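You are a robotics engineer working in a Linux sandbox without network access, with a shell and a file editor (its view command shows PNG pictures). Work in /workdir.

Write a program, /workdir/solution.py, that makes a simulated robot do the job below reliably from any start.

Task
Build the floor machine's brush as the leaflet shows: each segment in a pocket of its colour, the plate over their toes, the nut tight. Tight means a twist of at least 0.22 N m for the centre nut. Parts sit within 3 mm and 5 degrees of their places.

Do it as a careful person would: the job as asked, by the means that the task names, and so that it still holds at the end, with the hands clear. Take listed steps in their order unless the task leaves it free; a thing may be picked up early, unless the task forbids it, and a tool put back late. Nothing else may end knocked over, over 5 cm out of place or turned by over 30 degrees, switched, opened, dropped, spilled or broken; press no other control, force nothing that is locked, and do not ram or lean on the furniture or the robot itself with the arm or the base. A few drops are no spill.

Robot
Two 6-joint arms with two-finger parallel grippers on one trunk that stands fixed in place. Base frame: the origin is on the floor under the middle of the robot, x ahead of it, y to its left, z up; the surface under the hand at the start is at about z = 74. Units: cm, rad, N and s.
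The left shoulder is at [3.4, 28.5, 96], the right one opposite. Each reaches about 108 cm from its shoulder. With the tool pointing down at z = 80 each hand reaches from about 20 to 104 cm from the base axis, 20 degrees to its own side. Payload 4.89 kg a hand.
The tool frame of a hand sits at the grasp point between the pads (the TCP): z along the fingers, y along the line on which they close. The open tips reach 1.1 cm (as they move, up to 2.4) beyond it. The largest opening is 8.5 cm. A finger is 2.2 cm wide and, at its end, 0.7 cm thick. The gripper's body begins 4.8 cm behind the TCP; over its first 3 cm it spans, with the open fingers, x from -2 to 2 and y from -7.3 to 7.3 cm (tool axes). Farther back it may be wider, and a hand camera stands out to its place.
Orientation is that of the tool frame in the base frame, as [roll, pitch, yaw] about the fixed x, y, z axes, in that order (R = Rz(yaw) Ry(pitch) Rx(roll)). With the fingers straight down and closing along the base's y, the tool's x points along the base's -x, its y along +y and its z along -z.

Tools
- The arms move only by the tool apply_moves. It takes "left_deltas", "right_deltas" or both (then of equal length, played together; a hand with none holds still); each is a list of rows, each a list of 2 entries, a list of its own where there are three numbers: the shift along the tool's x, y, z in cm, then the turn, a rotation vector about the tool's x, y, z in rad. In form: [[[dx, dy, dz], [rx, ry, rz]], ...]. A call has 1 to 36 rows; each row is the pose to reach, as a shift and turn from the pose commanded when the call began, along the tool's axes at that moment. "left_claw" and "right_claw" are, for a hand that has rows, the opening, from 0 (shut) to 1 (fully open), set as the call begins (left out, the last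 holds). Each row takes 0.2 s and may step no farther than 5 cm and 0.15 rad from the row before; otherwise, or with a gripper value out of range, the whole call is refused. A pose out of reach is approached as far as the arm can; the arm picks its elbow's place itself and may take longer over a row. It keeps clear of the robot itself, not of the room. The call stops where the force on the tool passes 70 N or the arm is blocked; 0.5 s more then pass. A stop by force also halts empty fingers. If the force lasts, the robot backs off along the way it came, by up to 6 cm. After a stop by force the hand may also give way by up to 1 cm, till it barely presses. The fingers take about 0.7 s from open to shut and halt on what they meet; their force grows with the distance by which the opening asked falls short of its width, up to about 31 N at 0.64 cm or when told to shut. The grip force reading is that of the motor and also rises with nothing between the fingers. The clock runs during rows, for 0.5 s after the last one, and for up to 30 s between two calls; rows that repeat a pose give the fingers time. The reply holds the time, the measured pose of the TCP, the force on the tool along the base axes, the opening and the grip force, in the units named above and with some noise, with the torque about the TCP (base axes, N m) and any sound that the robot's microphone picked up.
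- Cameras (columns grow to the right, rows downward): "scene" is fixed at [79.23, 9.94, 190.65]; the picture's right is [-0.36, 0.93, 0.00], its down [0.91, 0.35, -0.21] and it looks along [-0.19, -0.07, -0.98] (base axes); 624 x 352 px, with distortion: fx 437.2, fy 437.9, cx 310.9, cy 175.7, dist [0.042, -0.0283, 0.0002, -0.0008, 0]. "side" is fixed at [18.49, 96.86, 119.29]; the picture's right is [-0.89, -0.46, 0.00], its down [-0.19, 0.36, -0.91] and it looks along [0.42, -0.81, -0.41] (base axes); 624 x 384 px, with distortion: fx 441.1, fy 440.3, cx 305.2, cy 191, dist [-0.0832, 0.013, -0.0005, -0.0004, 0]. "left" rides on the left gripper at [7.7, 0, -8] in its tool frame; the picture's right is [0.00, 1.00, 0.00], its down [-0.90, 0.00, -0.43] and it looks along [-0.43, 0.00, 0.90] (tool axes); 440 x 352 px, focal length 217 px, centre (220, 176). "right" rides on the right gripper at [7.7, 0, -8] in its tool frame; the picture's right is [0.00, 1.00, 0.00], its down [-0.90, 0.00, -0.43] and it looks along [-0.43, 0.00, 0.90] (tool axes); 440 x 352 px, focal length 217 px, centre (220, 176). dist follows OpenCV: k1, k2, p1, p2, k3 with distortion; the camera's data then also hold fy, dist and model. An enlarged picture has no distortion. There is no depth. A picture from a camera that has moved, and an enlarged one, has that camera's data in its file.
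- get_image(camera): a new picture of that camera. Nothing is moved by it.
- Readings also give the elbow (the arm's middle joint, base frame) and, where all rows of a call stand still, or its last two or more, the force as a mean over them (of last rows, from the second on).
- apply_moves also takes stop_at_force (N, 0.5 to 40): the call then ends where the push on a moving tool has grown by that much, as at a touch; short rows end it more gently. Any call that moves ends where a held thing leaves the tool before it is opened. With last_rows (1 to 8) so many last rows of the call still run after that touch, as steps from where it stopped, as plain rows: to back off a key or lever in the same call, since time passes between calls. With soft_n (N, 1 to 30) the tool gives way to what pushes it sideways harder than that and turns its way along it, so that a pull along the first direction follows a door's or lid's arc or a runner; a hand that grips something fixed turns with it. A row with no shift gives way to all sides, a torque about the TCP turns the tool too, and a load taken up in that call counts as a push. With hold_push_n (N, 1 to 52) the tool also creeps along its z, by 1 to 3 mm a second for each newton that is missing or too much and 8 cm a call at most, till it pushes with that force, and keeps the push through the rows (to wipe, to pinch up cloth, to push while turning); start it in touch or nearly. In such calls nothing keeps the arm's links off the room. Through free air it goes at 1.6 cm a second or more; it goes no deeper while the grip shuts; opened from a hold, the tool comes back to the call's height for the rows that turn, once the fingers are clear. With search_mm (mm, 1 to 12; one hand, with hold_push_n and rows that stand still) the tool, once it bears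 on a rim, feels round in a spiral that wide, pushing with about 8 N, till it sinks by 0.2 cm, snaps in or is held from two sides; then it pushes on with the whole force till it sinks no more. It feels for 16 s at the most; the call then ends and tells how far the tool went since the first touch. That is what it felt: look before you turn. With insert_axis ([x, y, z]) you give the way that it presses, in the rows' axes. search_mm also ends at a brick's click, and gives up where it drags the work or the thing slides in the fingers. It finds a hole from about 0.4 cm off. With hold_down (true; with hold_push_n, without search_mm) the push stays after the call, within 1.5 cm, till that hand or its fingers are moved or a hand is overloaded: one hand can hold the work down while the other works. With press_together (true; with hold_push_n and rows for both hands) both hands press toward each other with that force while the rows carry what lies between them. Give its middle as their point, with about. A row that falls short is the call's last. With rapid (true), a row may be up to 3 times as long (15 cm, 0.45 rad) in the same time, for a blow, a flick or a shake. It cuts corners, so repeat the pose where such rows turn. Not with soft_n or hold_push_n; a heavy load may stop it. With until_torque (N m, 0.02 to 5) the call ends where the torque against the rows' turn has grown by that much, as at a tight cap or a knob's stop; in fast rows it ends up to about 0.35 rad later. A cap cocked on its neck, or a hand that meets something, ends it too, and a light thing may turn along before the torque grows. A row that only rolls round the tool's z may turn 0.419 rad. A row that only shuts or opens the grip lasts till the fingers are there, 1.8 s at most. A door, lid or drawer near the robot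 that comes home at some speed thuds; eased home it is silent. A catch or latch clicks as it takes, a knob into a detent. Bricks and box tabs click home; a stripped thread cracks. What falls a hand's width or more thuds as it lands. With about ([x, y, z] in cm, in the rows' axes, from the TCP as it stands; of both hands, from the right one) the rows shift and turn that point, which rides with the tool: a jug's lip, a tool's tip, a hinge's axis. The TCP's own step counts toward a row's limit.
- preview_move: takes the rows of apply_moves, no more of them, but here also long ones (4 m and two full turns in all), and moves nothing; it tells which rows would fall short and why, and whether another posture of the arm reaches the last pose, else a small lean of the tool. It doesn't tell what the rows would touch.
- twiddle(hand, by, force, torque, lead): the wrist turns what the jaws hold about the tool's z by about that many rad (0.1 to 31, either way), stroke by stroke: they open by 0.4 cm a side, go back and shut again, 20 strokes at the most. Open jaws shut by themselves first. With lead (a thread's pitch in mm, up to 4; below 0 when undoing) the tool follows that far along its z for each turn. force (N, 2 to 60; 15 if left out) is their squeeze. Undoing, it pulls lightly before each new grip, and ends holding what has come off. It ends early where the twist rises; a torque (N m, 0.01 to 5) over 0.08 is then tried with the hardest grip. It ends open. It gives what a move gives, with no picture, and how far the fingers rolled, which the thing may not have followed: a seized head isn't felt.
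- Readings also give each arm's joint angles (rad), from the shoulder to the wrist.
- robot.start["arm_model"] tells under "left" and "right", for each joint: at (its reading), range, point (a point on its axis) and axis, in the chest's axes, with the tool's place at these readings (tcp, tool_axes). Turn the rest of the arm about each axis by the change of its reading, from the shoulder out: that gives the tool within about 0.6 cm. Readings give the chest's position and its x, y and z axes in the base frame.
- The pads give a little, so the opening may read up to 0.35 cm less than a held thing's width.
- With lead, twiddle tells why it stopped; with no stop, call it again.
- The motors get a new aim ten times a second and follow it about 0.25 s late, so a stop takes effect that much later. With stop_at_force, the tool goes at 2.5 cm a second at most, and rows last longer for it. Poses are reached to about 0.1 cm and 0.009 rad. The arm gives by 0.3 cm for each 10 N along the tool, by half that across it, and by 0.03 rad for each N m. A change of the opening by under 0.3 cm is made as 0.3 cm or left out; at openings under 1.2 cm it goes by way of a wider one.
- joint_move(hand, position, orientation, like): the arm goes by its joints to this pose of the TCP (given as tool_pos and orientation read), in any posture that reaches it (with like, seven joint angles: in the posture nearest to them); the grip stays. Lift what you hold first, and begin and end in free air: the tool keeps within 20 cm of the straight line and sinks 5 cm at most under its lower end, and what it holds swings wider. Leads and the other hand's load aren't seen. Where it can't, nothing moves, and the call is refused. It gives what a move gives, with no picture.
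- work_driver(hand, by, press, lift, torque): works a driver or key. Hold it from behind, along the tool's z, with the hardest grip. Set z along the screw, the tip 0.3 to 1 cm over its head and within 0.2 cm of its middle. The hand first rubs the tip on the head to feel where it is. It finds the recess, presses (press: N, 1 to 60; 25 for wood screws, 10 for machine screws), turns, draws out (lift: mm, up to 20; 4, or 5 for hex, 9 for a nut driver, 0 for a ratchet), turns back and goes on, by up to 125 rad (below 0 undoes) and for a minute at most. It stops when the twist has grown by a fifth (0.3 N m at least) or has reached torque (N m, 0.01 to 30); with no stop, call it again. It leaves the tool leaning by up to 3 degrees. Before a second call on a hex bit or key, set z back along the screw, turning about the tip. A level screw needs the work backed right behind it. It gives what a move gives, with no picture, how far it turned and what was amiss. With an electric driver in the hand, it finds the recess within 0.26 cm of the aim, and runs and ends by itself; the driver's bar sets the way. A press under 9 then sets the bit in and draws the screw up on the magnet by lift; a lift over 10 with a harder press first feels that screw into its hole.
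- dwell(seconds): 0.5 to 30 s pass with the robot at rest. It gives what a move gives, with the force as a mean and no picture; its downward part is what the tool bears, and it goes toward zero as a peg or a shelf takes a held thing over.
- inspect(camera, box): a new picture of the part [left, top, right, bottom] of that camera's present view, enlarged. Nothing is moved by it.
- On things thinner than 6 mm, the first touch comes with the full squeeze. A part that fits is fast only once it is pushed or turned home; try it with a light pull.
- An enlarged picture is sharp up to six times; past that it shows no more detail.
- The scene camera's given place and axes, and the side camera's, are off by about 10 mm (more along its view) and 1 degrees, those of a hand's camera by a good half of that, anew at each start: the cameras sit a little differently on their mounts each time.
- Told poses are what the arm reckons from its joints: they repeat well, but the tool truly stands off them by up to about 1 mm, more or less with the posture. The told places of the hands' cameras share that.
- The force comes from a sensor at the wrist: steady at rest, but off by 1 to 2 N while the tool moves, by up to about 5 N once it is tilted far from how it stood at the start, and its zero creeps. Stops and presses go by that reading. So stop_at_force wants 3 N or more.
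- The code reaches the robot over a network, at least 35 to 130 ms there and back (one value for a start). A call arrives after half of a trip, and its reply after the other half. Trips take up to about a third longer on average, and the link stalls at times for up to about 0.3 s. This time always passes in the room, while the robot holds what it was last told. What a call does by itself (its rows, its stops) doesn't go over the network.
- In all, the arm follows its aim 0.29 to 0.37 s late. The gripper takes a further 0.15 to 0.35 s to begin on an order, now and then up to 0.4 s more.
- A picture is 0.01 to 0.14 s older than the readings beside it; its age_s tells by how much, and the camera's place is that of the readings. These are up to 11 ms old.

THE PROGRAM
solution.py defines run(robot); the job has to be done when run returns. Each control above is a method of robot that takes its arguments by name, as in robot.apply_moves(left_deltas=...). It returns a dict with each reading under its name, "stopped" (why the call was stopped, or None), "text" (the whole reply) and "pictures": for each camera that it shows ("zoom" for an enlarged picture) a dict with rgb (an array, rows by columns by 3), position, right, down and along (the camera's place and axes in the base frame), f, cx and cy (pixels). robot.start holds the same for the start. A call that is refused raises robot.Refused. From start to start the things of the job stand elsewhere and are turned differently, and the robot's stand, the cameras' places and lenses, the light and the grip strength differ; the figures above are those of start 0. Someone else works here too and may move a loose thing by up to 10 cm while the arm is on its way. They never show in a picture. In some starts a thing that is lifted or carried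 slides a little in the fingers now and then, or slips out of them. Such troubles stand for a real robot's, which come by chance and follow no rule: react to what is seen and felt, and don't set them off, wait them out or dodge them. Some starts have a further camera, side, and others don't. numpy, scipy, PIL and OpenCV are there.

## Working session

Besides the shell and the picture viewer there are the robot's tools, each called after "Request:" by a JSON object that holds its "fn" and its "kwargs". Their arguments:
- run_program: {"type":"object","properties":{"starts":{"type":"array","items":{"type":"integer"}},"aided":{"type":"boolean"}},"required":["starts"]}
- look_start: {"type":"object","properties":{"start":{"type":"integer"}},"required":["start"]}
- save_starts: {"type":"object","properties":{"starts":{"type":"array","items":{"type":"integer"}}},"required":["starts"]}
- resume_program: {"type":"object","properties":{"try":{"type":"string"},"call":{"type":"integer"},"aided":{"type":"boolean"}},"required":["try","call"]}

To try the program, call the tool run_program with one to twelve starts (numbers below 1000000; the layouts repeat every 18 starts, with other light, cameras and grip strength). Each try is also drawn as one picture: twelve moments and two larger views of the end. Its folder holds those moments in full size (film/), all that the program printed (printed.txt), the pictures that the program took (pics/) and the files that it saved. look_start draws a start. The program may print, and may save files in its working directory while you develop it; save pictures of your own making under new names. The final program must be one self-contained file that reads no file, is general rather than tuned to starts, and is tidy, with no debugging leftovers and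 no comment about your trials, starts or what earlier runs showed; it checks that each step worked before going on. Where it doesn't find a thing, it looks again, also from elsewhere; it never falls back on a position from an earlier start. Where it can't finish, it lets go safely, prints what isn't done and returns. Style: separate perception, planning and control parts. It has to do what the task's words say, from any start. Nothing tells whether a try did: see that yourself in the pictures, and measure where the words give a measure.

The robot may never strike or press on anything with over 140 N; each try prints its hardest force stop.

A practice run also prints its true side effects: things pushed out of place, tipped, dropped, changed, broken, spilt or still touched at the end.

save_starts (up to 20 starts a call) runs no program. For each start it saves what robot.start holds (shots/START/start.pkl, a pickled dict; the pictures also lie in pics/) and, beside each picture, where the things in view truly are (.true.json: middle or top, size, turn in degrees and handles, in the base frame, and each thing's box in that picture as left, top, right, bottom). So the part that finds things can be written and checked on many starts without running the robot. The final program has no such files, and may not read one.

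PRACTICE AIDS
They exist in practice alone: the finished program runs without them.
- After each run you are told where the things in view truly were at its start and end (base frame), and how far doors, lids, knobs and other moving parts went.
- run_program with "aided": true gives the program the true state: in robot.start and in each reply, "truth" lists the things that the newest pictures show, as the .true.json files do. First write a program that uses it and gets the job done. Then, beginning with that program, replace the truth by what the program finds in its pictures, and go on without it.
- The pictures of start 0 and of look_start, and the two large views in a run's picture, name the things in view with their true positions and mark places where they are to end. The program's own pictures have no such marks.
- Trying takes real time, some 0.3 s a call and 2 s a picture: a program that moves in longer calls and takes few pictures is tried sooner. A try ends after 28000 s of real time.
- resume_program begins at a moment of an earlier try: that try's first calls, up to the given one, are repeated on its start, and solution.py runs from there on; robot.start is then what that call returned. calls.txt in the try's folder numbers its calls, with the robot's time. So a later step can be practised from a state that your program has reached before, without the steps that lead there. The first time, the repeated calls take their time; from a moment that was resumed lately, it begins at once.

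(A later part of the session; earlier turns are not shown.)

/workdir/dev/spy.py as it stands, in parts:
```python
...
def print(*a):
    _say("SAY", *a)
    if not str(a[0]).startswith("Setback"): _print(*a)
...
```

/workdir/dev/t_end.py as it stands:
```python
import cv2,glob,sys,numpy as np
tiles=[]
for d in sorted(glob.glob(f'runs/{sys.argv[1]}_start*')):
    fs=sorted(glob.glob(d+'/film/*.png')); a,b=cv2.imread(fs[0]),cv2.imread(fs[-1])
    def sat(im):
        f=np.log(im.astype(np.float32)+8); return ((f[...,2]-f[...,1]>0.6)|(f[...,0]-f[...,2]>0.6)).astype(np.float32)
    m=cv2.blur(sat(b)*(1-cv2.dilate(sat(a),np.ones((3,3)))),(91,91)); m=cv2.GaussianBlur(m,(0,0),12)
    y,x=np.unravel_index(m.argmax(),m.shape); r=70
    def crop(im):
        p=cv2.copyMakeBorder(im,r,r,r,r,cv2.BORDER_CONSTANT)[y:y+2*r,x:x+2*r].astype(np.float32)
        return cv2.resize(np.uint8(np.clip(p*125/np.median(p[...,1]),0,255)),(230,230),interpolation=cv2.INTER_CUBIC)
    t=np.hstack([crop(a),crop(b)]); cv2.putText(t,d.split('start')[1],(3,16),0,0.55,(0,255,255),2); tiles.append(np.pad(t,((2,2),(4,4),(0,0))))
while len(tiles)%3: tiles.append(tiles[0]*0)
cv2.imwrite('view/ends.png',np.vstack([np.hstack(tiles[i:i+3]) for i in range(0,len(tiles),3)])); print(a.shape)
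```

View /workdir/view/ends.png

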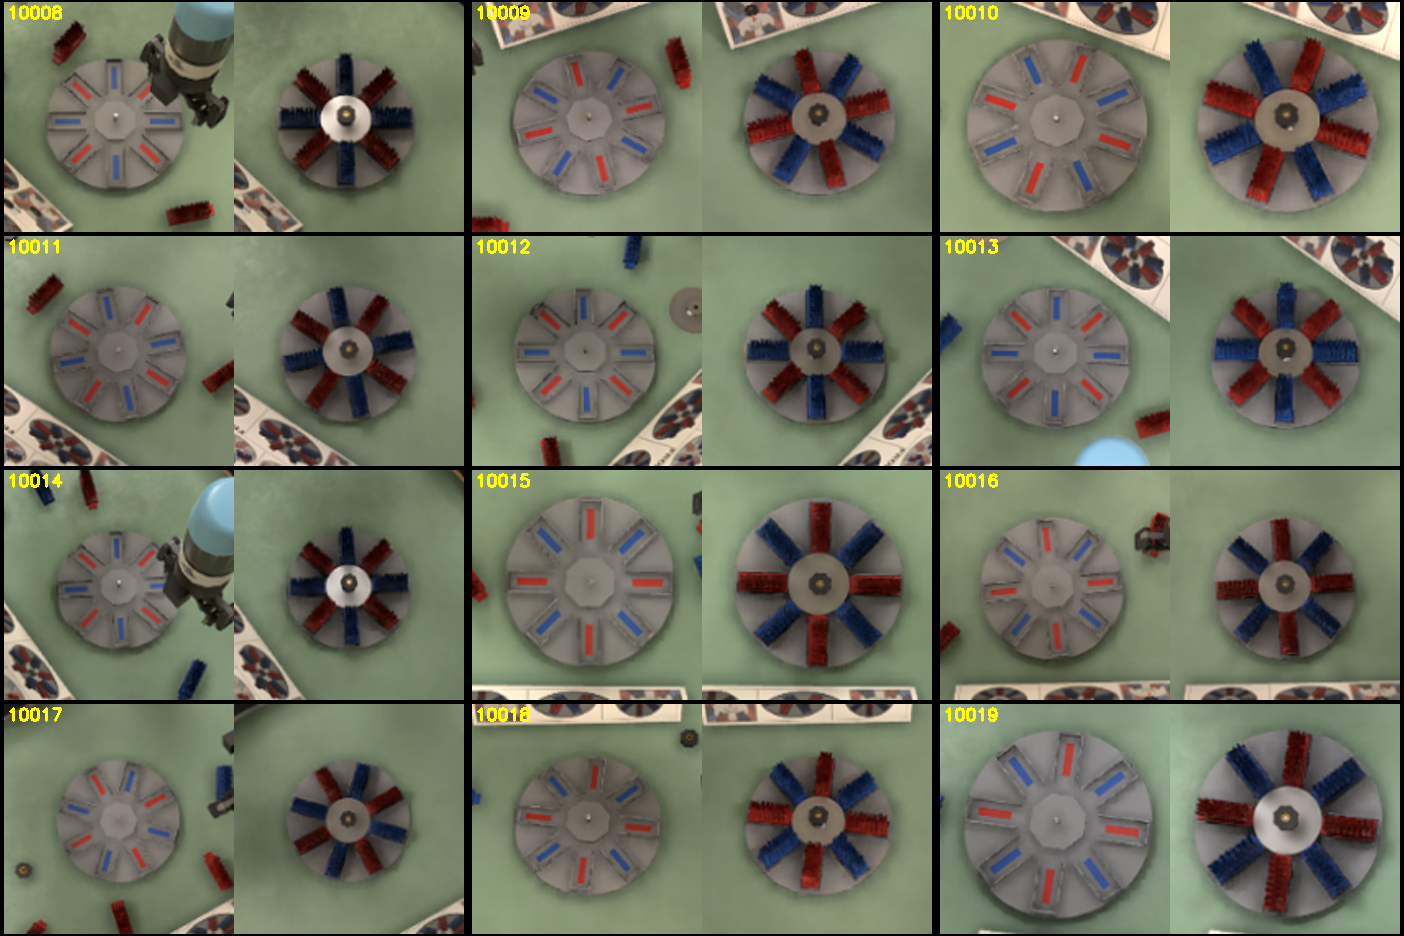

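Request:
{"fn": "run_program", "kwargs": {"starts": [10020,10021,10022,10023,10024,10025,21366,33871,45290,57713,68144,79507], "aided": false}}

```text
start 10020: the program ran to its end; ended at 947 s after 340 calls; force stops 0; side effects: none; picture: runs/040_start10020/film.png
truly, at the start (base frame, cm): brush disc middle [61.0, 2.9, 76.5], turned -118.0 degrees; brush segment middle [65.8, 28.2, 76.5], turned 18.0 degrees; brush segment middle [66.2, 38.6, 76.5], turned 141.0 degrees; brush segment middle [43.0, -29.9, 76.5], turned -127.0 degrees; brush segment middle [49.1, 32.8, 76.5], turned -83.0 degrees; brush segment middle [78.1, -27.8, 76.5], turned 164.0 degrees; brush segment middle [56.6, -33.7, 76.5], turned -119.0 degrees; brush segment middle [73.0, 47.6, 76.5], turned 179.0 degrees; brush segment middle [66.3, -42.5, 76.5], turned 120.0 degrees; clamp plate middle [81.7, 36.3, 74.8], turned 133.0 degrees; centre nut middle [88.4, -25.3, 74.8], turned 27.0 degrees; brush leaflet middle [91.4, 4.6, 87.3], turned -91.0 degrees
truly, at the end (base frame, cm): brush disc middle [61.0, 2.9, 76.5], turned -118.0 degrees; brush segment middle [56.9, -4.7, 78.0], turned -118.0 degrees; brush segment middle [69.1, 5.4, 78.0], turned 17.0 degrees; brush segment middle [65.0, 10.4, 78.0], turned 62.0 degrees; brush segment middle [58.5, 11.0, 78.0], turned 107.0 degrees; brush segment middle [53.4, 6.9, 78.0], turned 151.0 degrees; brush segment middle [63.5, -5.3, 78.0], turned -73.0 degrees; brush segment middle [68.5, -1.1, 78.0], turned -28.0 degrees; brush segment middle [52.8, 0.4, 78.0], turned -163.0 degrees; clamp plate middle [61.0, 2.8, 77.0], turned 133.0 degrees; centre nut middle [61.0, 2.9, 78.6], turned -47.0 degrees
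truly, parts that move: light switch rocker turns from -7 (shut) to 7 (open) degrees: 7 at the start, 7 to 7 on the way, 7 at the end
Setback with a red part: it has slid in the fingers
Setback with a red part: it slipped out of the fingers
Setback with a red part: it has slid in the fingers
Setback with a red part: it has slid in the fingers
Setback with a red part: it has slid in the fingers
Setback with a nut part: it has slid in the fingers
Setback with a nut part: it slipped out of the fingers
The brush is built.

start 10021: the program ran to its end; ended at 735 s after 257 calls; force stops 0; side effects: none; picture: runs/040_start10021/film.png
truly, at the start (base frame, cm): brush disc middle [63.2, -1.6, 76.5], turned -177.0 degrees; brush segment middle [71.0, 23.3, 76.5], turned 169.0 degrees; brush segment middle [69.6, 50.6, 76.5], turned -56.0 degrees; brush segment middle [57.8, -43.1, 76.5], turned -89.0 degrees; brush segment middle [47.7, 21.2, 76.5], turned -92.0 degrees; brush segment middle [68.0, -24.3, 76.5], turned 115.0 degrees; brush segment middle [94.3, -35.7, 76.5], turned -69.0 degrees; brush segment middle [82.9, 42.6, 76.5], turned -15.0 degrees; brush segment middle [84.5, -34.5, 76.5], turned 132.0 degrees; clamp plate middle [83.5, 26.0, 74.8], turned -90.0 degrees; centre nut middle [88.2, -24.7, 74.8], turned 50.0 degrees; brush leaflet middle [98.4, 1.0, 87.3], turned -90.0 degrees
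truly, at the end (base frame, cm): brush disc middle [63.1, -1.7, 76.5], turned -178.0 degrees; brush segment middle [62.7, 6.8, 78.0], turned 92.0 degrees; brush segment middle [68.9, 4.5, 78.0], turned 47.0 degrees; brush segment middle [54.6, -2.1, 78.0], turned -178.0 degrees; brush segment middle [57.4, -7.9, 78.0], turned -133.0 degrees; brush segment middle [63.4, -10.2, 78.0], turned -88.0 degrees; brush segment middle [56.8, 4.1, 78.0], turned 137.0 degrees; brush segment middle [71.6, -1.4, 78.0], turned 2.0 degrees; brush segment middle [69.3, -7.4, 78.0], turned -43.0 degrees; clamp plate middle [63.1, -1.7, 77.0], turned -112.0 degrees; centre nut middle [63.1, -1.7, 78.6], turned 3.0 degrees
truly, parts that move: light switch rocker turns from -7 (shut) to 7 (open) degrees: 7 at the start, 7 to 7 on the way, 7 at the end
Setback with a blue part: it is not where it was
The brush is built.

start 10022: the program ran to its end; ended at 789 s after 264 calls; force stops 0; side effects: none; picture: runs/040_start10022/film.png
truly, at the start (base frame, cm): brush disc middle [61.5, 3.7, 76.5], turned 84.0 degrees; brush segment middle [68.9, 22.9, 76.5], turned -4.0 degrees; brush segment middle [87.8, 39.0, 76.5], turned -132.0 degrees; brush segment middle [64.8, -19.9, 76.5], turned -96.0 degrees; brush segment middle [58.3, 31.4, 76.5], turned 0.0 degrees; brush segment middle [46.8, -32.1, 76.5], turned 62.0 degrees; brush segment middle [74.8, -39.4, 76.5], turned 104.0 degrees; brush segment middle [68.1, 47.3, 76.5], turned 77.0 degrees; brush segment middle [79.0, -23.6, 76.5], turned 38.0 degrees; clamp plate middle [83.5, 26.0, 74.8], turned -90.0 degrees; centre nut middle [82.3, -39.8, 74.8], turned -110.0 degrees
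truly, at the end (base frame, cm): brush disc middle [61.7, 3.8, 76.5], turned 84.0 degrees; brush segment middle [62.7, 12.3, 78.0], turned 84.0 degrees; brush segment middle [68.4, 9.2, 78.0], turned 39.0 degrees; brush segment middle [53.3, 4.8, 78.0], turned 174.0 degrees; brush segment middle [55.1, -1.5, 78.0], turned -141.0 degrees; brush segment middle [60.9, -4.7, 78.0], turned -96.0 degrees; brush segment middle [56.4, 10.4, 78.0], turned 129.0 degrees; brush segment middle [70.1, 2.9, 78.0], turned -6.0 degrees; brush segment middle [67.1, -2.8, 78.0], turned -51.0 degrees; clamp plate middle [61.8, 3.8, 77.0], turned -92.0 degrees; centre nut middle [61.7, 3.8, 78.6], turned 155.0 degrees
Setback with a red part: it would not go into its pocket
Setback with a blue part: it has slid in the fingers
The brush is built.

start 10023: the program ran to its end; ended at 1602 s after 582 calls; force stops 0; side effects: none; picture: runs/040_start10023/film.png
truly, at the start (base frame, cm): brush disc middle [47.7, -2.3, 76.5], turned -3.0 degrees; brush segment middle [71.5, 36.9, 76.5], turned 9.0 degrees; brush segment middle [50.2, 37.6, 76.5], turned -171.0 degrees; brush segment middle [58.7, -31.9, 76.5], turned 6.0 degrees; brush segment middle [50.3, 21.5, 76.5], turned -140.0 degrees; brush segment middle [48.1, -29.0, 76.5], turned 124.0 degrees; brush segment middle [69.6, -44.0, 76.5], turned 37.0 degrees; brush segment middle [61.1, 44.9, 76.5], turned -8.0 degrees; brush segment middle [84.1, -28.8, 76.5], turned 45.0 degrees; clamp plate middle [71.9, 24.6, 74.8], turned -89.0 degrees; centre nut middle [71.5, -13.6, 74.8], turned -142.0 degrees; brush leaflet middle [88.4, 1.0, 87.3], turned -90.0 degrees
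truly, at the end (base frame, cm): brush disc middle [48.8, -2.9, 76.5], turned -5.0 degrees; brush segment middle [49.5, 5.5, 78.0], turned 85.0 degrees; brush segment middle [42.3, -8.4, 78.0], turned -140.0 degrees; brush segment middle [40.3, -2.2, 78.0], turned 175.0 degrees; brush segment middle [54.2, -9.4, 78.0], turned -50.0 degrees; brush segment middle [48.0, -11.4, 78.0], turned -95.0 degrees; brush segment middle [43.3, 3.5, 78.0], turned 130.0 degrees; brush segment middle [57.2, -3.7, 78.0], turned -5.0 degrees; brush segment middle [55.2, 2.5, 78.0], turned 40.0 degrees; clamp plate middle [48.7, -2.9, 77.0], turned -85.0 degrees; centre nut middle [48.8, -2.9, 78.6], turned 176.0 degrees
Setback with a red part: it has slid in the fingers
Setback with a red part: it has slid in the fingers
Setback with a red part: it has slid in the fingers
Setback with a red part: it would not go into its pocket
Setback with a red part: it would not go into its pocket
Setback with a red part: it slipped out of the fingers
Setback with a red part: the fingers missed it
Setback with a red part: the fingers missed it
Setback with a red part: it slipped out of the fingers
Setback with a red part: it has slid in the fingers
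Setback with a blue part: it has slid in the fingers
Setback with a blue part: it slipped out of the fingers
Setback with a blue part: it has slid in the fingers
Setback with a blue part: it would not go into its pocket
The brush is built.

start 10024: the program ran to its end; ended at 1015 s after 357 calls; force stops 0; side effects: none; picture: runs/040_start10024/film.png
truly, at the start (base frame, cm): brush disc middle [61.7, -12.2, 76.5], turned -67.0 degrees; brush segment middle [79.3, 41.9, 76.5], turned 179.0 degrees; brush segment middle [56.2, 46.8, 76.5], turned -170.0 degrees; brush segment middle [71.2, -35.7, 76.5], turned -177.0 degrees; brush segment middle [74.8, 34.2, 76.5], turned 163.0 degrees; brush segment middle [80.3, -49.1, 76.5], turned 28.0 degrees; brush segment middle [68.1, -59.1, 76.5], turned -138.0 degrees; brush segment middle [73.8, 20.8, 76.5], turned -165.0 degrees; brush segment middle [83.0, -38.4, 76.5], turned 34.0 degrees; clamp plate middle [90.2, 28.8, 74.8], turned -103.0 degrees; centre nut middle [57.3, -44.6, 74.8], turned 163.0 degrees
truly, at the end (base frame, cm): brush disc middle [61.9, -12.3, 76.5], turned -67.0 degrees; brush segment middle [69.7, -8.9, 78.0], turned 23.0 degrees; brush segment middle [65.1, -4.4, 78.0], turned 69.0 degrees; brush segment middle [54.1, -15.7, 78.0], turned -156.0 degrees; brush segment middle [54.0, -9.1, 78.0], turned 159.0 degrees; brush segment middle [65.3, -20.0, 78.0], turned -67.0 degrees; brush segment middle [69.8, -15.4, 78.0], turned -21.0 degrees; brush segment middle [58.5, -4.5, 78.0], turned 113.0 degrees; brush segment middle [58.8, -20.1, 78.0], turned -112.0 degrees; clamp plate middle [61.9, -12.2, 77.0], turned -126.0 degrees; centre nut middle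 [61.9, -12.3, 78.6], turned 134.0 degrees
truly, parts that move: light switch rocker turns from -7 (shut) to 7 (open) degrees: 7 at the start, 7 to 7 on the way, 7 at the end
Setback with a red part: it has slid in the fingers
Setback with a red part: it slipped out of the fingers
Setback with a red part: it has slid in the fingers
Setback with a red part: it has slid in the fingers
Setback with a blue part: it has slid in the fingers
Setback with a blue part: it has slid in the fingers
The brush is built.

start 10025: the program ran to its end; ended at 691 s after 231 calls; force stops 0; side effects: none; picture: runs/040_start10025/film.png
truly, at the start (base frame, cm): brush disc middle [57.9, -2.5, 76.5], turned 94.0 degrees; brush segment middle [70.7, 40.9, 76.5], turned -176.0 degrees; brush segment middle [82.5, 42.1, 76.5], turned -99.0 degrees; brush segment middle [59.6, -25.8, 76.5], turned 74.0 degrees; brush segment middle [80.4, 10.0, 76.5], turned 126.0 degrees; brush segment middle [81.3, -44.1, 76.5], turned -125.0 degrees; brush segment middle [73.4, -44.6, 76.5], turned 77.0 degrees; brush segment middle [54.6, 27.9, 76.5], turned 139.0 degrees; brush segment middle [65.0, -41.1, 76.5], turned -40.0 degrees; clamp plate middle [82.5, 23.4, 74.8], turned -89.0 degrees; centre nut middle [79.5, -17.5, 74.8], turned -21.0 degrees
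truly, at the end (base frame, cm): brush disc middle [57.9, -2.6, 76.5], turned 94.0 degrees; brush segment middle [66.4, -2.0, 78.0], turned 3.0 degrees; brush segment middle [63.5, 3.8, 78.0], turned 49.0 degrees; brush segment middle [49.4, -3.1, 78.0], turned -176.0 degrees; brush segment middle [51.4, 3.0, 78.0], turned 138.0 degrees; brush segment middle [58.4, -11.0, 78.0], turned -86.0 degrees; brush segment middle [64.3, -8.2, 78.0], turned -41.0 degrees; brush segment middle [57.3, 5.9, 78.0], turned 93.0 degrees; brush segment middle [52.2, -9.0, 78.0], turned -132.0 degrees; clamp plate middle [57.8, -2.6, 77.0], turned -86.0 degrees; centre nut middle [57.9, -2.6, 78.6], turned -46.0 degrees
truly, parts that move: light switch rocker turns from -7 (shut) to 7 (open) degrees: 7 at the start, 7 to 7 on the way, 7 at the end
Setback with a red part: it is not where it was
The brush is built.

start 21366: the program ran to its end; ended at 699 s after 224 calls; force stops 0; side effects: none; picture: runs/040_start21366/film.png
truly, at the start (base frame, cm): brush disc middle [54.9, 7.7, 76.5], turned 3.0 degrees; brush segment middle [75.4, 47.9, 76.5], turned -81.0 degrees; brush segment middle [70.4, 39.0, 76.5], turned 3.0 degrees; brush segment middle [48.3, -31.0, 76.5], turned 60.0 degrees; brush segment middle [73.7, 29.5, 76.5], turned -105.0 degrees; brush segment middle [50.8, -11.4, 76.5], turned -169.0 degrees; brush segment middle [67.9, -43.0, 76.5], turned 119.0 degrees; brush segment middle [56.6, 30.9, 76.5], turned -31.0 degrees; brush segment middle [76.7, -30.8, 76.5], turned -113.0 degrees; clamp plate middle [58.8, 53.2, 74.8], turned 55.0 degrees; centre nut middle [66.2, -16.6, 74.8], turned -38.0 degrees; brush leaflet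 middle [86.1, -2.6, 87.3], turned -86.0 degrees
truly, at the end (base frame, cm): brush disc middle [54.8, 7.7, 76.5], turned 3.0 degrees; brush segment middle [54.3, 16.2, 78.0], turned 93.0 degrees; brush segment middle [48.5, 13.4, 78.0], turned 138.0 degrees; brush segment middle [55.4, -0.8, 78.0], turned -87.0 degrees; brush segment middle [60.5, 14.1, 78.0], turned 48.0 degrees; brush segment middle [63.3, 8.2, 78.0], turned 3.0 degrees; brush segment middle [61.2, 2.0, 78.0], turned -42.0 degrees; brush segment middle [46.3, 7.1, 78.0], turned -176.0 degrees; brush segment middle [49.2, 1.3, 78.0], turned -132.0 degrees; clamp plate middle [54.7, 7.7, 77.0], turned 78.0 degrees; centre nut middle [54.8, 7.7, 78.6], turned -63.0 degrees
truly, parts that move: light switch rocker turns from -7 (shut) to 7 (open) degrees: 7 at the start, 7 to 7 on the way, 7 at the end
The brush is built.

start 33871: the program ran to its end; ended at 689 s after 222 calls; force stops 0; side effects: none; picture: runs/040_start33871/film.png
truly, at the start (base frame, cm): brush disc middle [63.2, -1.6, 76.5], turned -177.0 degrees; brush segment middle [71.0, 23.3, 76.5], turned 169.0 degrees; brush segment middle [69.6, 50.7, 76.5], turned -56.0 degrees; brush segment middle [57.8, -43.0, 76.5], turned -89.0 degrees; brush segment middle [47.7, 21.2, 76.5], turned -92.0 degrees; brush segment middle [68.0, -24.3, 76.5], turned 115.0 degrees; brush segment middle [94.3, -35.6, 76.5], turned -69.0 degrees; brush segment middle [82.9, 42.6, 76.5], turned -15.0 degrees; brush segment middle [84.5, -34.4, 76.5], turned 132.0 degrees; clamp plate middle [83.5, 26.0, 74.8], turned -90.0 degrees; centre nut middle [88.2, -24.6, 74.8], turned 50.0 degrees
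truly, at the end (base frame, cm): brush disc middle [63.4, -1.7, 76.5], turned -177.0 degrees; brush segment middle [62.9, 6.8, 78.0], turned 93.0 degrees; brush segment middle [69.1, 4.6, 78.0], turned 48.0 degrees; brush segment middle [63.8, -10.2, 78.0], turned -87.0 degrees; brush segment middle [57.7, -8.1, 78.0], turned -132.0 degrees; brush segment middle [54.8, -2.2, 78.0], turned -177.0 degrees; brush segment middle [69.7, -7.4, 78.0], turned -42.0 degrees; brush segment middle [71.8, -1.3, 78.0], turned 4.0 degrees; brush segment middle [57.0, 4.0, 78.0], turned 138.0 degrees; clamp plate middle [63.4, -1.7, 77.0], turned -89.0 degrees; centre nut middle [63.4, -1.7, 78.6], turned -3.0 degrees
truly, parts that move: light switch rocker turns from -7 (shut) to 7 (open) degrees: 7 at the start, 7 to 7 on the way, 7 at the end
The brush is built.

start 45290: the program ran to its end; ended at 756 s after 253 calls; force stops 0; side effects: none; picture: runs/040_start45290/film.png
truly, at the start (base frame, cm): brush disc middle [77.1, 0.4, 76.5], turned -88.0 degrees; brush segment middle [99.5, 26.2, 76.5], turned -111.0 degrees; brush segment middle [87.0, 34.9, 76.5], turned -137.0 degrees; brush segment middle [70.4, -42.2, 76.5], turned -99.0 degrees; brush segment middle [70.2, 45.4, 76.5], turned 83.0 degrees; brush segment middle [61.2, -22.0, 76.5], turned 171.0 degrees; brush segment middle [101.0, -36.0, 76.5], turned 78.0 degrees; brush segment middle [75.3, 33.9, 76.5], turned 25.0 degrees; brush segment middle [82.0, -37.3, 76.5], turned -12.0 degrees; clamp plate middle [70.2, 22.8, 74.8], turned 159.0 degrees; centre nut middle [67.4, -57.5, 74.8], turned -147.0 degrees
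truly, at the end (base frame, cm): brush disc middle [77.2, 0.6, 76.5], turned -87.0 degrees; brush segment middle [85.7, 0.9, 78.0], turned 3.0 degrees; brush segment middle [71.5, -5.7, 78.0], turned -132.0 degrees; brush segment middle [77.6, -7.9, 78.0], turned -88.0 degrees; brush segment middle [71.0, 6.3, 78.0], turned 138.0 degrees; brush segment middle [68.7, 0.2, 78.0], turned -177.0 degrees; brush segment middle [82.9, 6.8, 78.0], turned 47.0 degrees; brush segment middle [76.8, 9.0, 78.0], turned 93.0 degrees; brush segment middle [83.4, -5.1, 78.0], turned -42.0 degrees; clamp plate middle [77.2, 0.6, 77.0], turned 160.0 degrees; centre nut middle [77.2, 0.6, 78.6], turned 169.0 degrees
truly, parts that move: light switch rocker turns from -7 (shut) to 7 (open) degrees: 7 at the start, 7 to 7 on the way, 7 at the end
The brush is built.

start 57713: the program ran to its end; ended at 641 s after 216 calls; force stops 0; side effects: none; picture: runs/040_start57713/film.png
truly, at the start (base frame, cm): brush disc middle [77.8, 5.5, 76.5], turned 81.0 degrees; brush segment middle [75.1, 45.6, 76.5], turned 1.0 degrees; brush segment middle [86.3, 49.8, 76.5], turned -82.0 degrees; brush segment middle [86.7, -30.4, 76.5], turned -31.0 degrees; brush segment middle [67.1, 24.7, 76.5], turned -2.0 degrees; brush segment middle [78.8, -17.5, 76.5], turned 142.0 degrees; brush segment middle [64.5, -26.8, 76.5], turned 104.0 degrees; brush segment middle [76.5, 57.7, 76.5], turned 173.0 degrees; brush segment middle [69.4, -36.6, 76.5], turned 152.0 degrees; clamp plate middle [92.7, 33.6, 74.8], turned 51.0 degrees; centre nut middle [87.9, -20.5, 74.8], turned -52.0 degrees
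truly, at the end (base frame, cm): brush disc middle [77.7, 5.5, 76.5], turned 81.0 degrees; brush segment middle [86.1, 4.2, 78.0], turned -9.0 degrees; brush segment middle [82.8, -1.3, 78.0], turned -54.0 degrees; brush segment middle [76.4, -2.9, 78.0], turned -99.0 degrees; brush segment middle [84.6, 10.5, 78.0], turned 36.0 degrees; brush segment middle [69.4, 6.9, 78.0], turned 171.0 degrees; brush segment middle [72.7, 12.4, 78.0], turned 126.0 degrees; brush segment middle [79.0, 13.9, 78.0], turned 81.0 degrees; brush segment middle [70.8, 0.5, 78.0], turned -143.0 degrees; clamp plate middle [77.7, 5.6, 77.0], turned 29.0 degrees; centre nut middle [77.7, 5.5, 78.6], turned -121.0 degrees
The brush is built.

start 68144: the program ran to its end; ended at 1032 s after 363 calls; force stops 0; side effects: none; picture: runs/040_start68144/film.png
truly, at the start (base frame, cm): brush disc middle [61.5, 3.7, 76.5], turned 84.0 degrees; brush segment middle [68.9, 22.9, 76.5], turned -4.0 degrees; brush segment middle [87.8, 39.0, 76.5], turned -132.0 degrees; brush segment middle [64.8, -19.9, 76.5], turned -96.0 degrees; brush segment middle [58.3, 31.4, 76.5], turned 0.0 degrees; brush segment middle [46.8, -32.1, 76.5], turned 62.0 degrees; brush segment middle [74.8, -39.4, 76.5], turned 104.0 degrees; brush segment middle [68.1, 47.3, 76.5], turned 77.0 degrees; brush segment middle [79.0, -23.6, 76.5], turned 38.0 degrees; clamp plate middle [83.5, 26.0, 74.8], turned -90.0 degrees; centre nut middle [82.3, -39.8, 74.8], turned -110.0 degrees
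truly, at the end (base frame, cm): brush disc middle [61.6, 3.5, 76.5], turned 84.0 degrees; brush segment middle [60.7, -4.9, 78.0], turned -96.0 degrees; brush segment middle [56.3, 10.1, 78.0], turned 129.0 degrees; brush segment middle [62.6, 12.0, 78.0], turned 84.0 degrees; brush segment middle [55.0, -1.8, 78.0], turned -141.0 degrees; brush segment middle [53.2, 4.5, 78.0], turned 174.0 degrees; brush segment middle [66.9, -3.0, 78.0], turned -51.0 degrees; brush segment middle [70.0, 2.6, 78.0], turned -6.0 degrees; brush segment middle [68.3, 8.9, 78.0], turned 39.0 degrees; clamp plate middle [61.7, 3.6, 77.0], turned -90.0 degrees; centre nut middle [61.6, 3.5, 78.6], turned -60.0 degrees
truly, parts that move: light switch rocker turns from -7 (shut) to 7 (open) degrees: 7 at the start, 7 to 7 on the way, 7 at the end
Setback with a red part: it slipped out of the fingers
Setback with a red part: it has slid in the fingers
Setback with a blue part: it has slid in the fingers
Setback with a blue part: it has slid in the fingers
Setback with a blue part: it has slid in the fingers
Setback with a nut part: it slipped out of the fingers
The brush is built.

start 79507: the program ran to its end; ended at 1013 s after 352 calls; force stops 0; side effects: none; picture: runs/040_start79507/film.png
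truly, at the start (base frame, cm): brush disc middle [61.9, -3.7, 76.5], turned 1.0 degrees; brush segment middle [47.2, 18.9, 76.5], turned 76.0 degrees; brush segment middle [89.8, 35.8, 76.5], turned 170.0 degrees; brush segment middle [53.5, -30.5, 76.5], turned -142.0 degrees; brush segment middle [74.1, 21.1, 76.5], turned 180.0 degrees; brush segment middle [68.6, -22.7, 76.5], turned 1.0 degrees; brush segment middle [67.0, -53.3, 76.5], turned 176.0 degrees; brush segment middle [64.2, 28.5, 76.5], turned 96.0 degrees; brush segment middle [71.8, -42.2, 76.5], turned 13.0 degrees; clamp plate middle [88.1, 19.0, 74.8], turned 19.0 degrees; centre nut middle [67.0, -31.3, 74.8], turned 94.0 degrees; brush leaflet middle [91.9, -10.5, 87.3], turned -84.0 degrees
truly, at the end (base frame, cm): brush disc middle [61.9, -3.8, 76.5], turned 0.0 degrees; brush segment middle [53.5, -3.8, 78.0], turned -180.0 degrees; brush segment middle [55.9, 2.3, 78.0], turned 135.0 degrees; brush segment middle [62.0, -12.3, 78.0], turned -90.0 degrees; brush segment middle [67.9, 2.3, 78.0], turned 45.0 degrees; brush segment middle [62.0, 4.7, 78.0], turned 90.0 degrees; brush segment middle [68.0, -9.8, 78.0], turned -45.0 degrees; brush segment middle [70.4, -3.8, 78.0], turned 0.0 degrees; brush segment middle [56.0, -9.8, 78.0], turned -135.0 degrees; clamp plate middle [62.0, -3.8, 77.0], turned 19.0 degrees; centre nut middle [61.9, -3.8, 78.6], turned 24.0 degrees
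Setback with a red part: the fingers met something
Setback with a red part: it slipped out of the fingers
Setback with a red part: it has slid in the fingers
Setback with a red part: it has slid in the fingers
Setback with a blue part: it has slid in the fingers
Setback with a blue part: it has slid in the fingers
Setback with a blue part: it has slid in the fingers
The brush is built.
```

```bash
cd /workdir && python dev/t_end.py 040; md5sum solution.py runs/039_start10008/solution.py runs/040_start79507/solution.py; cat runs/039_*/printed.txt runs/040_*/printed.txt | sed 's/Setback with a [a-z]* part: //' | sort | uniq -c; echo "tries with drops:"; grep -l "slipped out" runs/039_*/printed.txt runs/040_*/printed.txt | wc -l; echo "tries with slides:"; grep -l "has slid" runs/039_*/printed.txt runs/040_*/printed.txt | wc -l; for d in runs/039_* runs/040_*; do echo "== $d"; grep -i twiddle $d/calls.txt | tail -2 | cut -c1-260; done
```

```text
(400, 640, 3)
6549e040945bcf81b0034ff6b2cc2933  solution.py
6549e040945bcf81b0034ff6b2cc2933  runs/039_start10008/solution.py
6549e040945bcf81b0034ff6b2cc2933  runs/040_start79507/solution.py
     24 The brush is built.
     37 it has slid in the fingers
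      6 it is not where it was
     14 it slipped out of the fingers
      6 it would not go into its pocket
      1 the fingers met something
      2 the fingers missed it
tries with drops:
9
tries with slides:
11
== runs/039_start10008
213 649.0 s twiddle
215 663.9 s twiddle
== runs/039_start10009
275 754.6 s twiddle
277 768.6 s twiddle
== runs/039_start10010
242 703.7 s twiddle
244 718.7 s twiddle
== runs/039_start10011
221 678.8 s twiddle
223 692.9 s twiddle
== runs/039_start10012
242 699.0 s twiddle
244 713.0 s twiddle
== runs/039_start10013
209 622.4 s twiddle
211 636.6 s twiddle
== runs/039_start10014
210 619.7 s twiddle
212 634.3 s twiddle
== runs/039_start10015
339 913.9 s twiddle
341 928.0 s twiddle
== runs/039_start10016
283 821.6 s twiddle
285 836.2 s twiddle
== runs/039_start10017
221 625.9 s twiddle
223 640.0 s twiddle
== runs/039_start10018
297 839.7 s twiddle
299 854.2 s twiddle
== runs/039_start10019
227 644.6 s twiddle
229 659.0 s twiddle
== runs/040_start10020
329 909.0 s twiddle
331 923.5 s twiddle
== runs/040_start10021
246 696.3 s twiddle
248 711.0 s twiddle
== runs/040_start10022
253 748.5 s twiddle
255 763.4 s twiddle
== runs/040_start10023
571 1564.8 s twiddle
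573 1578.8 s twiddle
== runs/040_start10024
348 982.0 s twiddle
350 996.4 s twiddle
== runs/040_start10025
221 655.5 s twiddle
223 669.7 s twiddle
== runs/040_start21366
213 659.7 s twiddle
215 674.4 s twiddle
== runs/040_start33871
212 653.0 s twiddle
214 667.5 s twiddle
== runs/040_start45290
243 719.2 s twiddle
245 734.2 s twiddle
== runs/040_start57713
206 605.1 s twiddle
208 619.3 s twiddle
== runs/040_start68144
352 993.7 s twiddle
354 1007.5 s twiddle
== runs/040_start79507
341 973.5 s twiddle
343 988.2 s twiddle
```

View /workdir/view/ends.png

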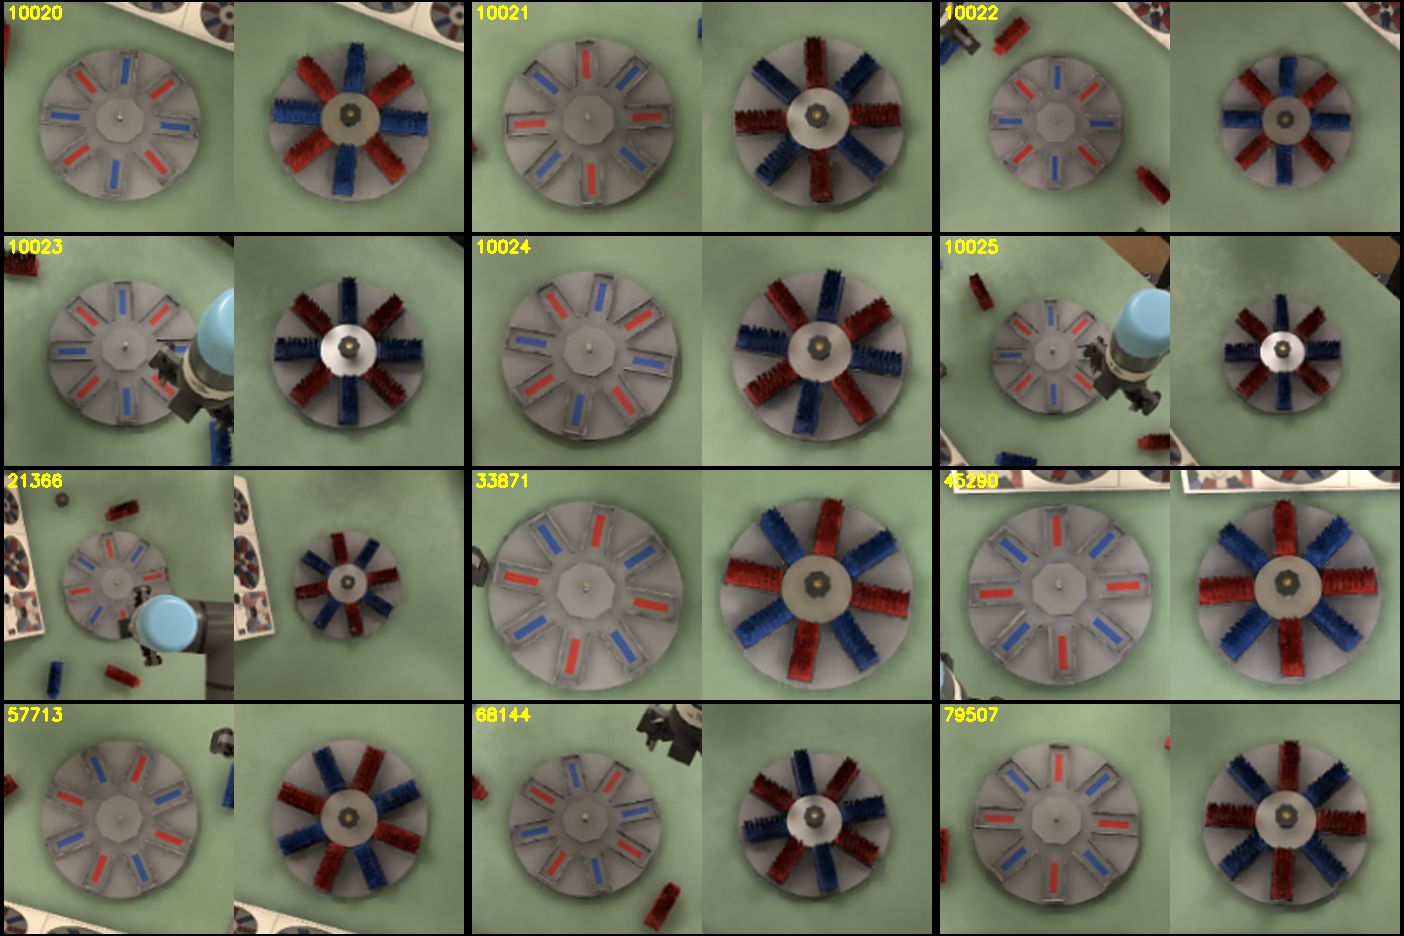

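View /workdir/runs/040_start10023/film.png

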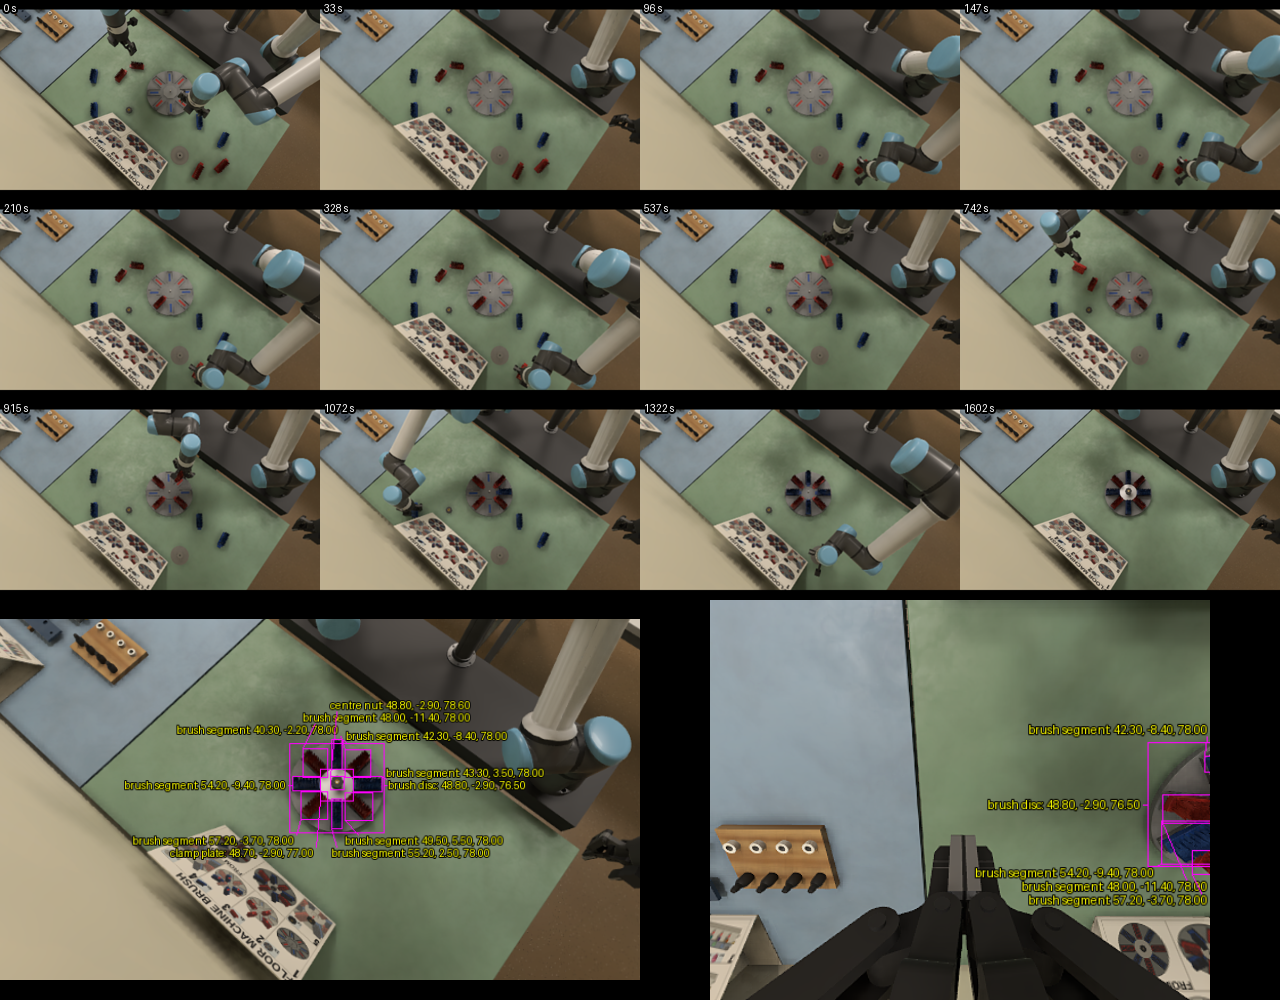

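```bash
cd /workdir && cat dev/spy.py | head -60; for d in runs/038_*; do echo "== $d"; grep -i twiddle $d/trace.txt | tail -2 | cut -c1-400; done
```

```text
# ---------------------------------------------------------------- development tracer
import pickle as _pickle, time as _time, traceback as _traceback
np.set_printoptions(precision=2, suppress=True, linewidth=200)
_LOG, _TRACE, _STATE = [], [], {"n": 0, "t": 0, "truth": None, "pic": 0, "job": None, "picks": 0, "carry": 0}
_DROPS = None
def _show(T): return np.r_[T[:3, 3], turn_of(T)]
def _say(*a):
    _TRACE.append(f"[{_STATE['n']} {_STATE['t']:.0f}s] " + " ".join(str(x) for x in a))
def _near(word, pose):
    ts = [t for t in _STATE["truth"] or () if word in t["name"]]
    t = min(ts, key=lambda t: np.hypot(*(pose[:2, 3] - t["centre"][:2])), default=None)
    return t and (t["centre"], t["yaw"], t["tilt"])
def _word(kind): return "segment" if kind in COLOURS else kind
def _pp(T): return f"({T[0,3]:.2f},{T[1,3]:.2f},{T[2,3]:.2f},{math.degrees(yaw_of(T)):.1f})"
def _pc(p):
    c = transform(p.pose, [0, 0, 2.55 if p.is_segment else 0.8])
    return f"({c[0]:.2f},{c[1]:.2f},{c[2]:.2f},y{math.degrees(yaw_of(p.pose)):.0f},t{math.degrees(math.acos(min(1, p.pose[2, 2]))):.0f})"
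class _Spy:
    def __init__(self, robot):
        self._r = robot; self.start = robot.start; self.Refused = robot.Refused
        self._rng = np.random.default_rng(int(robot.start["pictures"]["left"]["rgb"].sum()) % 100000 + (_DROPS or {}).get("seed", 0))
        self._left = dict((_DROPS or {}).get("count", {}))
    def apply_moves(self, **k):
        job = _STATE["job"]; side = "left" if "left_deltas" in k else "right"; arm = job and job.arms[side]
        rows = k[side + "_deltas"]
        _over = [i for i, row in enumerate(rows[:-2]) if i and 4 < spacing(arm.pose @ make_pose(*row), job.world.disc) < 17] if _DROPS and arm and arm.load is not None else []
        if _DROPS and arm and arm.load is not None and set(k) <= {side + "_deltas", "stop_at_force"} and not job.plan.relay and self._left.get(arm.load.kind, 0) > 0 \
                and len(job.world.filled) >= _DROPS.get("filled", 0) and len(rows) > 4 and self._rng.random() < _DROPS["over" if _over else "chance"]:
            self._left[arm.load.kind] -= 1
            cut = int(self._rng.integers(1, len(rows) - 2))
            if _over: cut = int(self._rng.choice(_over))
            lead = max(cut - 2, 0); first = np.eye(4)
            _say("DEVDROP", arm.load.kind, cut, len(rows))
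            if lead:
                self._call("apply_moves", **{**k, side + "_deltas": rows[:lead]}); first = make_pose(*rows[lead - 1])
            rest = [relative(first, make_pose(*row)) for row in rows[lead:lead + (5 if len(k) == 1 else 1)]]
            self._call("apply_moves", **{side + "_deltas": [[r[:3, 3].tolist(), turn_of(r).tolist()] for r in rest], side + "_claw": 0.75})
            self._call("apply_moves", **{side + "_deltas": [STILL] * 2 + [[(make_pose(turn=turn_of(arm.pose))[:3, :3].T @ (4 * UP)).tolist(), [0, 0, 0]]] * 3})
            return self._call("apply_moves", **{side + "_deltas": [STILL] * 5, side + "_claw": 0.0})
        return self._call("apply_moves", **k)
    def __getattr__(self, name):
        return lambda **k: self._call(name, **k)
    def _call(self, name, **k):
        rep = getattr(self._r, name)(**k)
        _STATE["n"] += 1; _STATE["t"] = rep.get("time", _STATE["t"])
        if rep.get("pictures"): _STATE["truth"] = rep.get("truth")
        _LOG.append((name, k, {a: b for a, b in rep.items() if a != "pictures"},
                     {c: {a: (b if a != "rgb" else cv2.imencode(".png", b)[1]) for a, b in p.items()} for c, p in (rep.get("pictures") or {}).items()}))
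        side = k.get("hand") or ("left" if "left_deltas" in k else "right")
        if name in ("apply_moves", "twiddle") and (rep["stopped"] or len(k) > 2):
            _say("  ", name, {a: b for a, b in k.items() if "deltas" not in a and a not in ("insert_axis", "hand", "lead")}, rep[side + "_tool_pos"], "w", rep[side + "_width"], (rep["stopped"] or "").replace("the force on the tool changed by as much as was asked; the commanded pose now lies on the row's line, as far along as the tool got", "force")[:110], rep.get("fingers rolled", ""))
        extra = [l for l in rep["text"].split("\n") if "sound" in l.lower() or "heard" in l.lower()]
        if extra: _say("   SOUND", extra)
        return rep
def _wrap(owner, name, after=None, before=None):
    inner = getattr(owner, name) if not isinstance(owner, dict) else owner[name]
    def outer(*a, **k):
        if before: before(*a, **k)
== runs/038_start65
[516 1375s]    twiddle {'by': 20, 'force': 15, 'torque': 0.32} [65.02, -22.02, 80.39] w 5.62 the twist at the wrist rose to the torque asked for 1.361
[518 1390s]    twiddle {'by': 20, 'force': 15, 'torque': 0.32} [65.01, -22.03, 80.4] w 5.34 the twist at the wrist rose to the torque asked for 0.0
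== runs/038_start66
[431 1170s]    twiddle {'by': 20, 'force': 15, 'torque': 0.32} [61.31, 2.94, 80.45] w 5.25 the twist at the wrist rose to the torque asked for 6.301
[433 1184s]    twiddle {'by': 20, 'force': 15, 'torque': 0.32} [61.3, 2.93, 80.46] w 5.25 the twist at the wrist rose to the torque asked for 0.0
== runs/038_start67
[374 1013s]    twiddle {'by': 20, 'force': 15, 'torque': 0.32} [63.35, -1.7, 80.44] w 5.24 the twist at the wrist rose to the torque asked for 3.159
[376 1027s]    twiddle {'by': 20, 'force': 15, 'torque': 0.32} [63.34, -1.7, 80.43] w 5.24 the twist at the wrist rose to the torque asked for 0.0
== runs/038_start68
[375 1003s]    twiddle {'by': 20, 'force': 15, 'torque': 0.32} [61.42, 3.56, 80.46] w 5.68 the twist at the wrist rose to the torque asked for 2.443
[377 1018s]    twiddle {'by': 20, 'force': 15, 'torque': 0.32} [61.42, 3.54, 80.47] w 5.24 the twist at the wrist rose to the torque asked for 0.0
== runs/038_start69
[334 940s]    twiddle {'by': 20, 'force': 15, 'torque': 0.32} [47.72, -2.32, 80.45] w 5.64 the twist at the wrist rose to the torque asked for 5.498
[336 955s]    twiddle {'by': 20, 'force': 15, 'torque': 0.32} [47.72, -2.35, 80.47] w 5.36 the twist at the wrist rose to the torque asked for 0.0
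== runs/038_start70
[343 987s]    twiddle {'by': 20, 'force': 15, 'torque': 0.32} [62.08, -11.93, 80.49] w 5.61 the twist at the wrist rose to the torque asked for 6.737
[345 1001s]    twiddle {'by': 20, 'force': 15, 'torque': 0.32} [62.07, -11.96, 80.51] w 5.19 the twist at the wrist rose to the torque asked for 0.0
== runs/038_start71
[455 1200s]    twiddle {'by': 20, 'force': 15, 'torque': 0.32} [57.85, -3.02, 80.51] w 5.24 the twist at the wrist rose to the torque asked for 6.301
[457 1214s]    twiddle {'by': 20, 'force': 15, 'torque': 0.32} [57.83, -3.01, 80.52] w 5.24 the twist at the wrist rose to the torque asked for 0.0
== runs/038_start72
[580 1456s]    twiddle {'by': 20, 'force': 15, 'torque': 0.32} [54.91, 7.68, 80.49] w 5.57 the twist at the wrist rose to the torque asked for 6.685
[582 1469s]    twiddle {'by': 20, 'force': 15, 'torque': 0.32} [54.89, 7.68, 80.39] w 5.32 the twist at the wrist rose to the torque asked for 0.0
```

```bash
cd /workdir && cp solution.py dev/solution_final.py && md5sum solution.py runs/040_start79507/solution.py && python -c "import ast;ast.parse(open('solution.py').read());print('parses')" && tail -12 solution.py
```

```text
6549e040945bcf81b0034ff6b2cc2933  solution.py
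6549e040945bcf81b0034ff6b2cc2933  runs/040_start79507/solution.py
parses

def run(robot):
    """Builds the brush, draws the hands clear and tells what, if anything, is not done."""
    job = Job(robot)
    try:
        job.build()
    except (Unfinished, Setback, robot.Refused) as trouble:
        print(f"Stopped: {trouble}")
    finally:
        job.finish()
    missing = job.left_to_do()
    print("Not done: " + "; ".join(missing) if missing else "The brush is built.")
```

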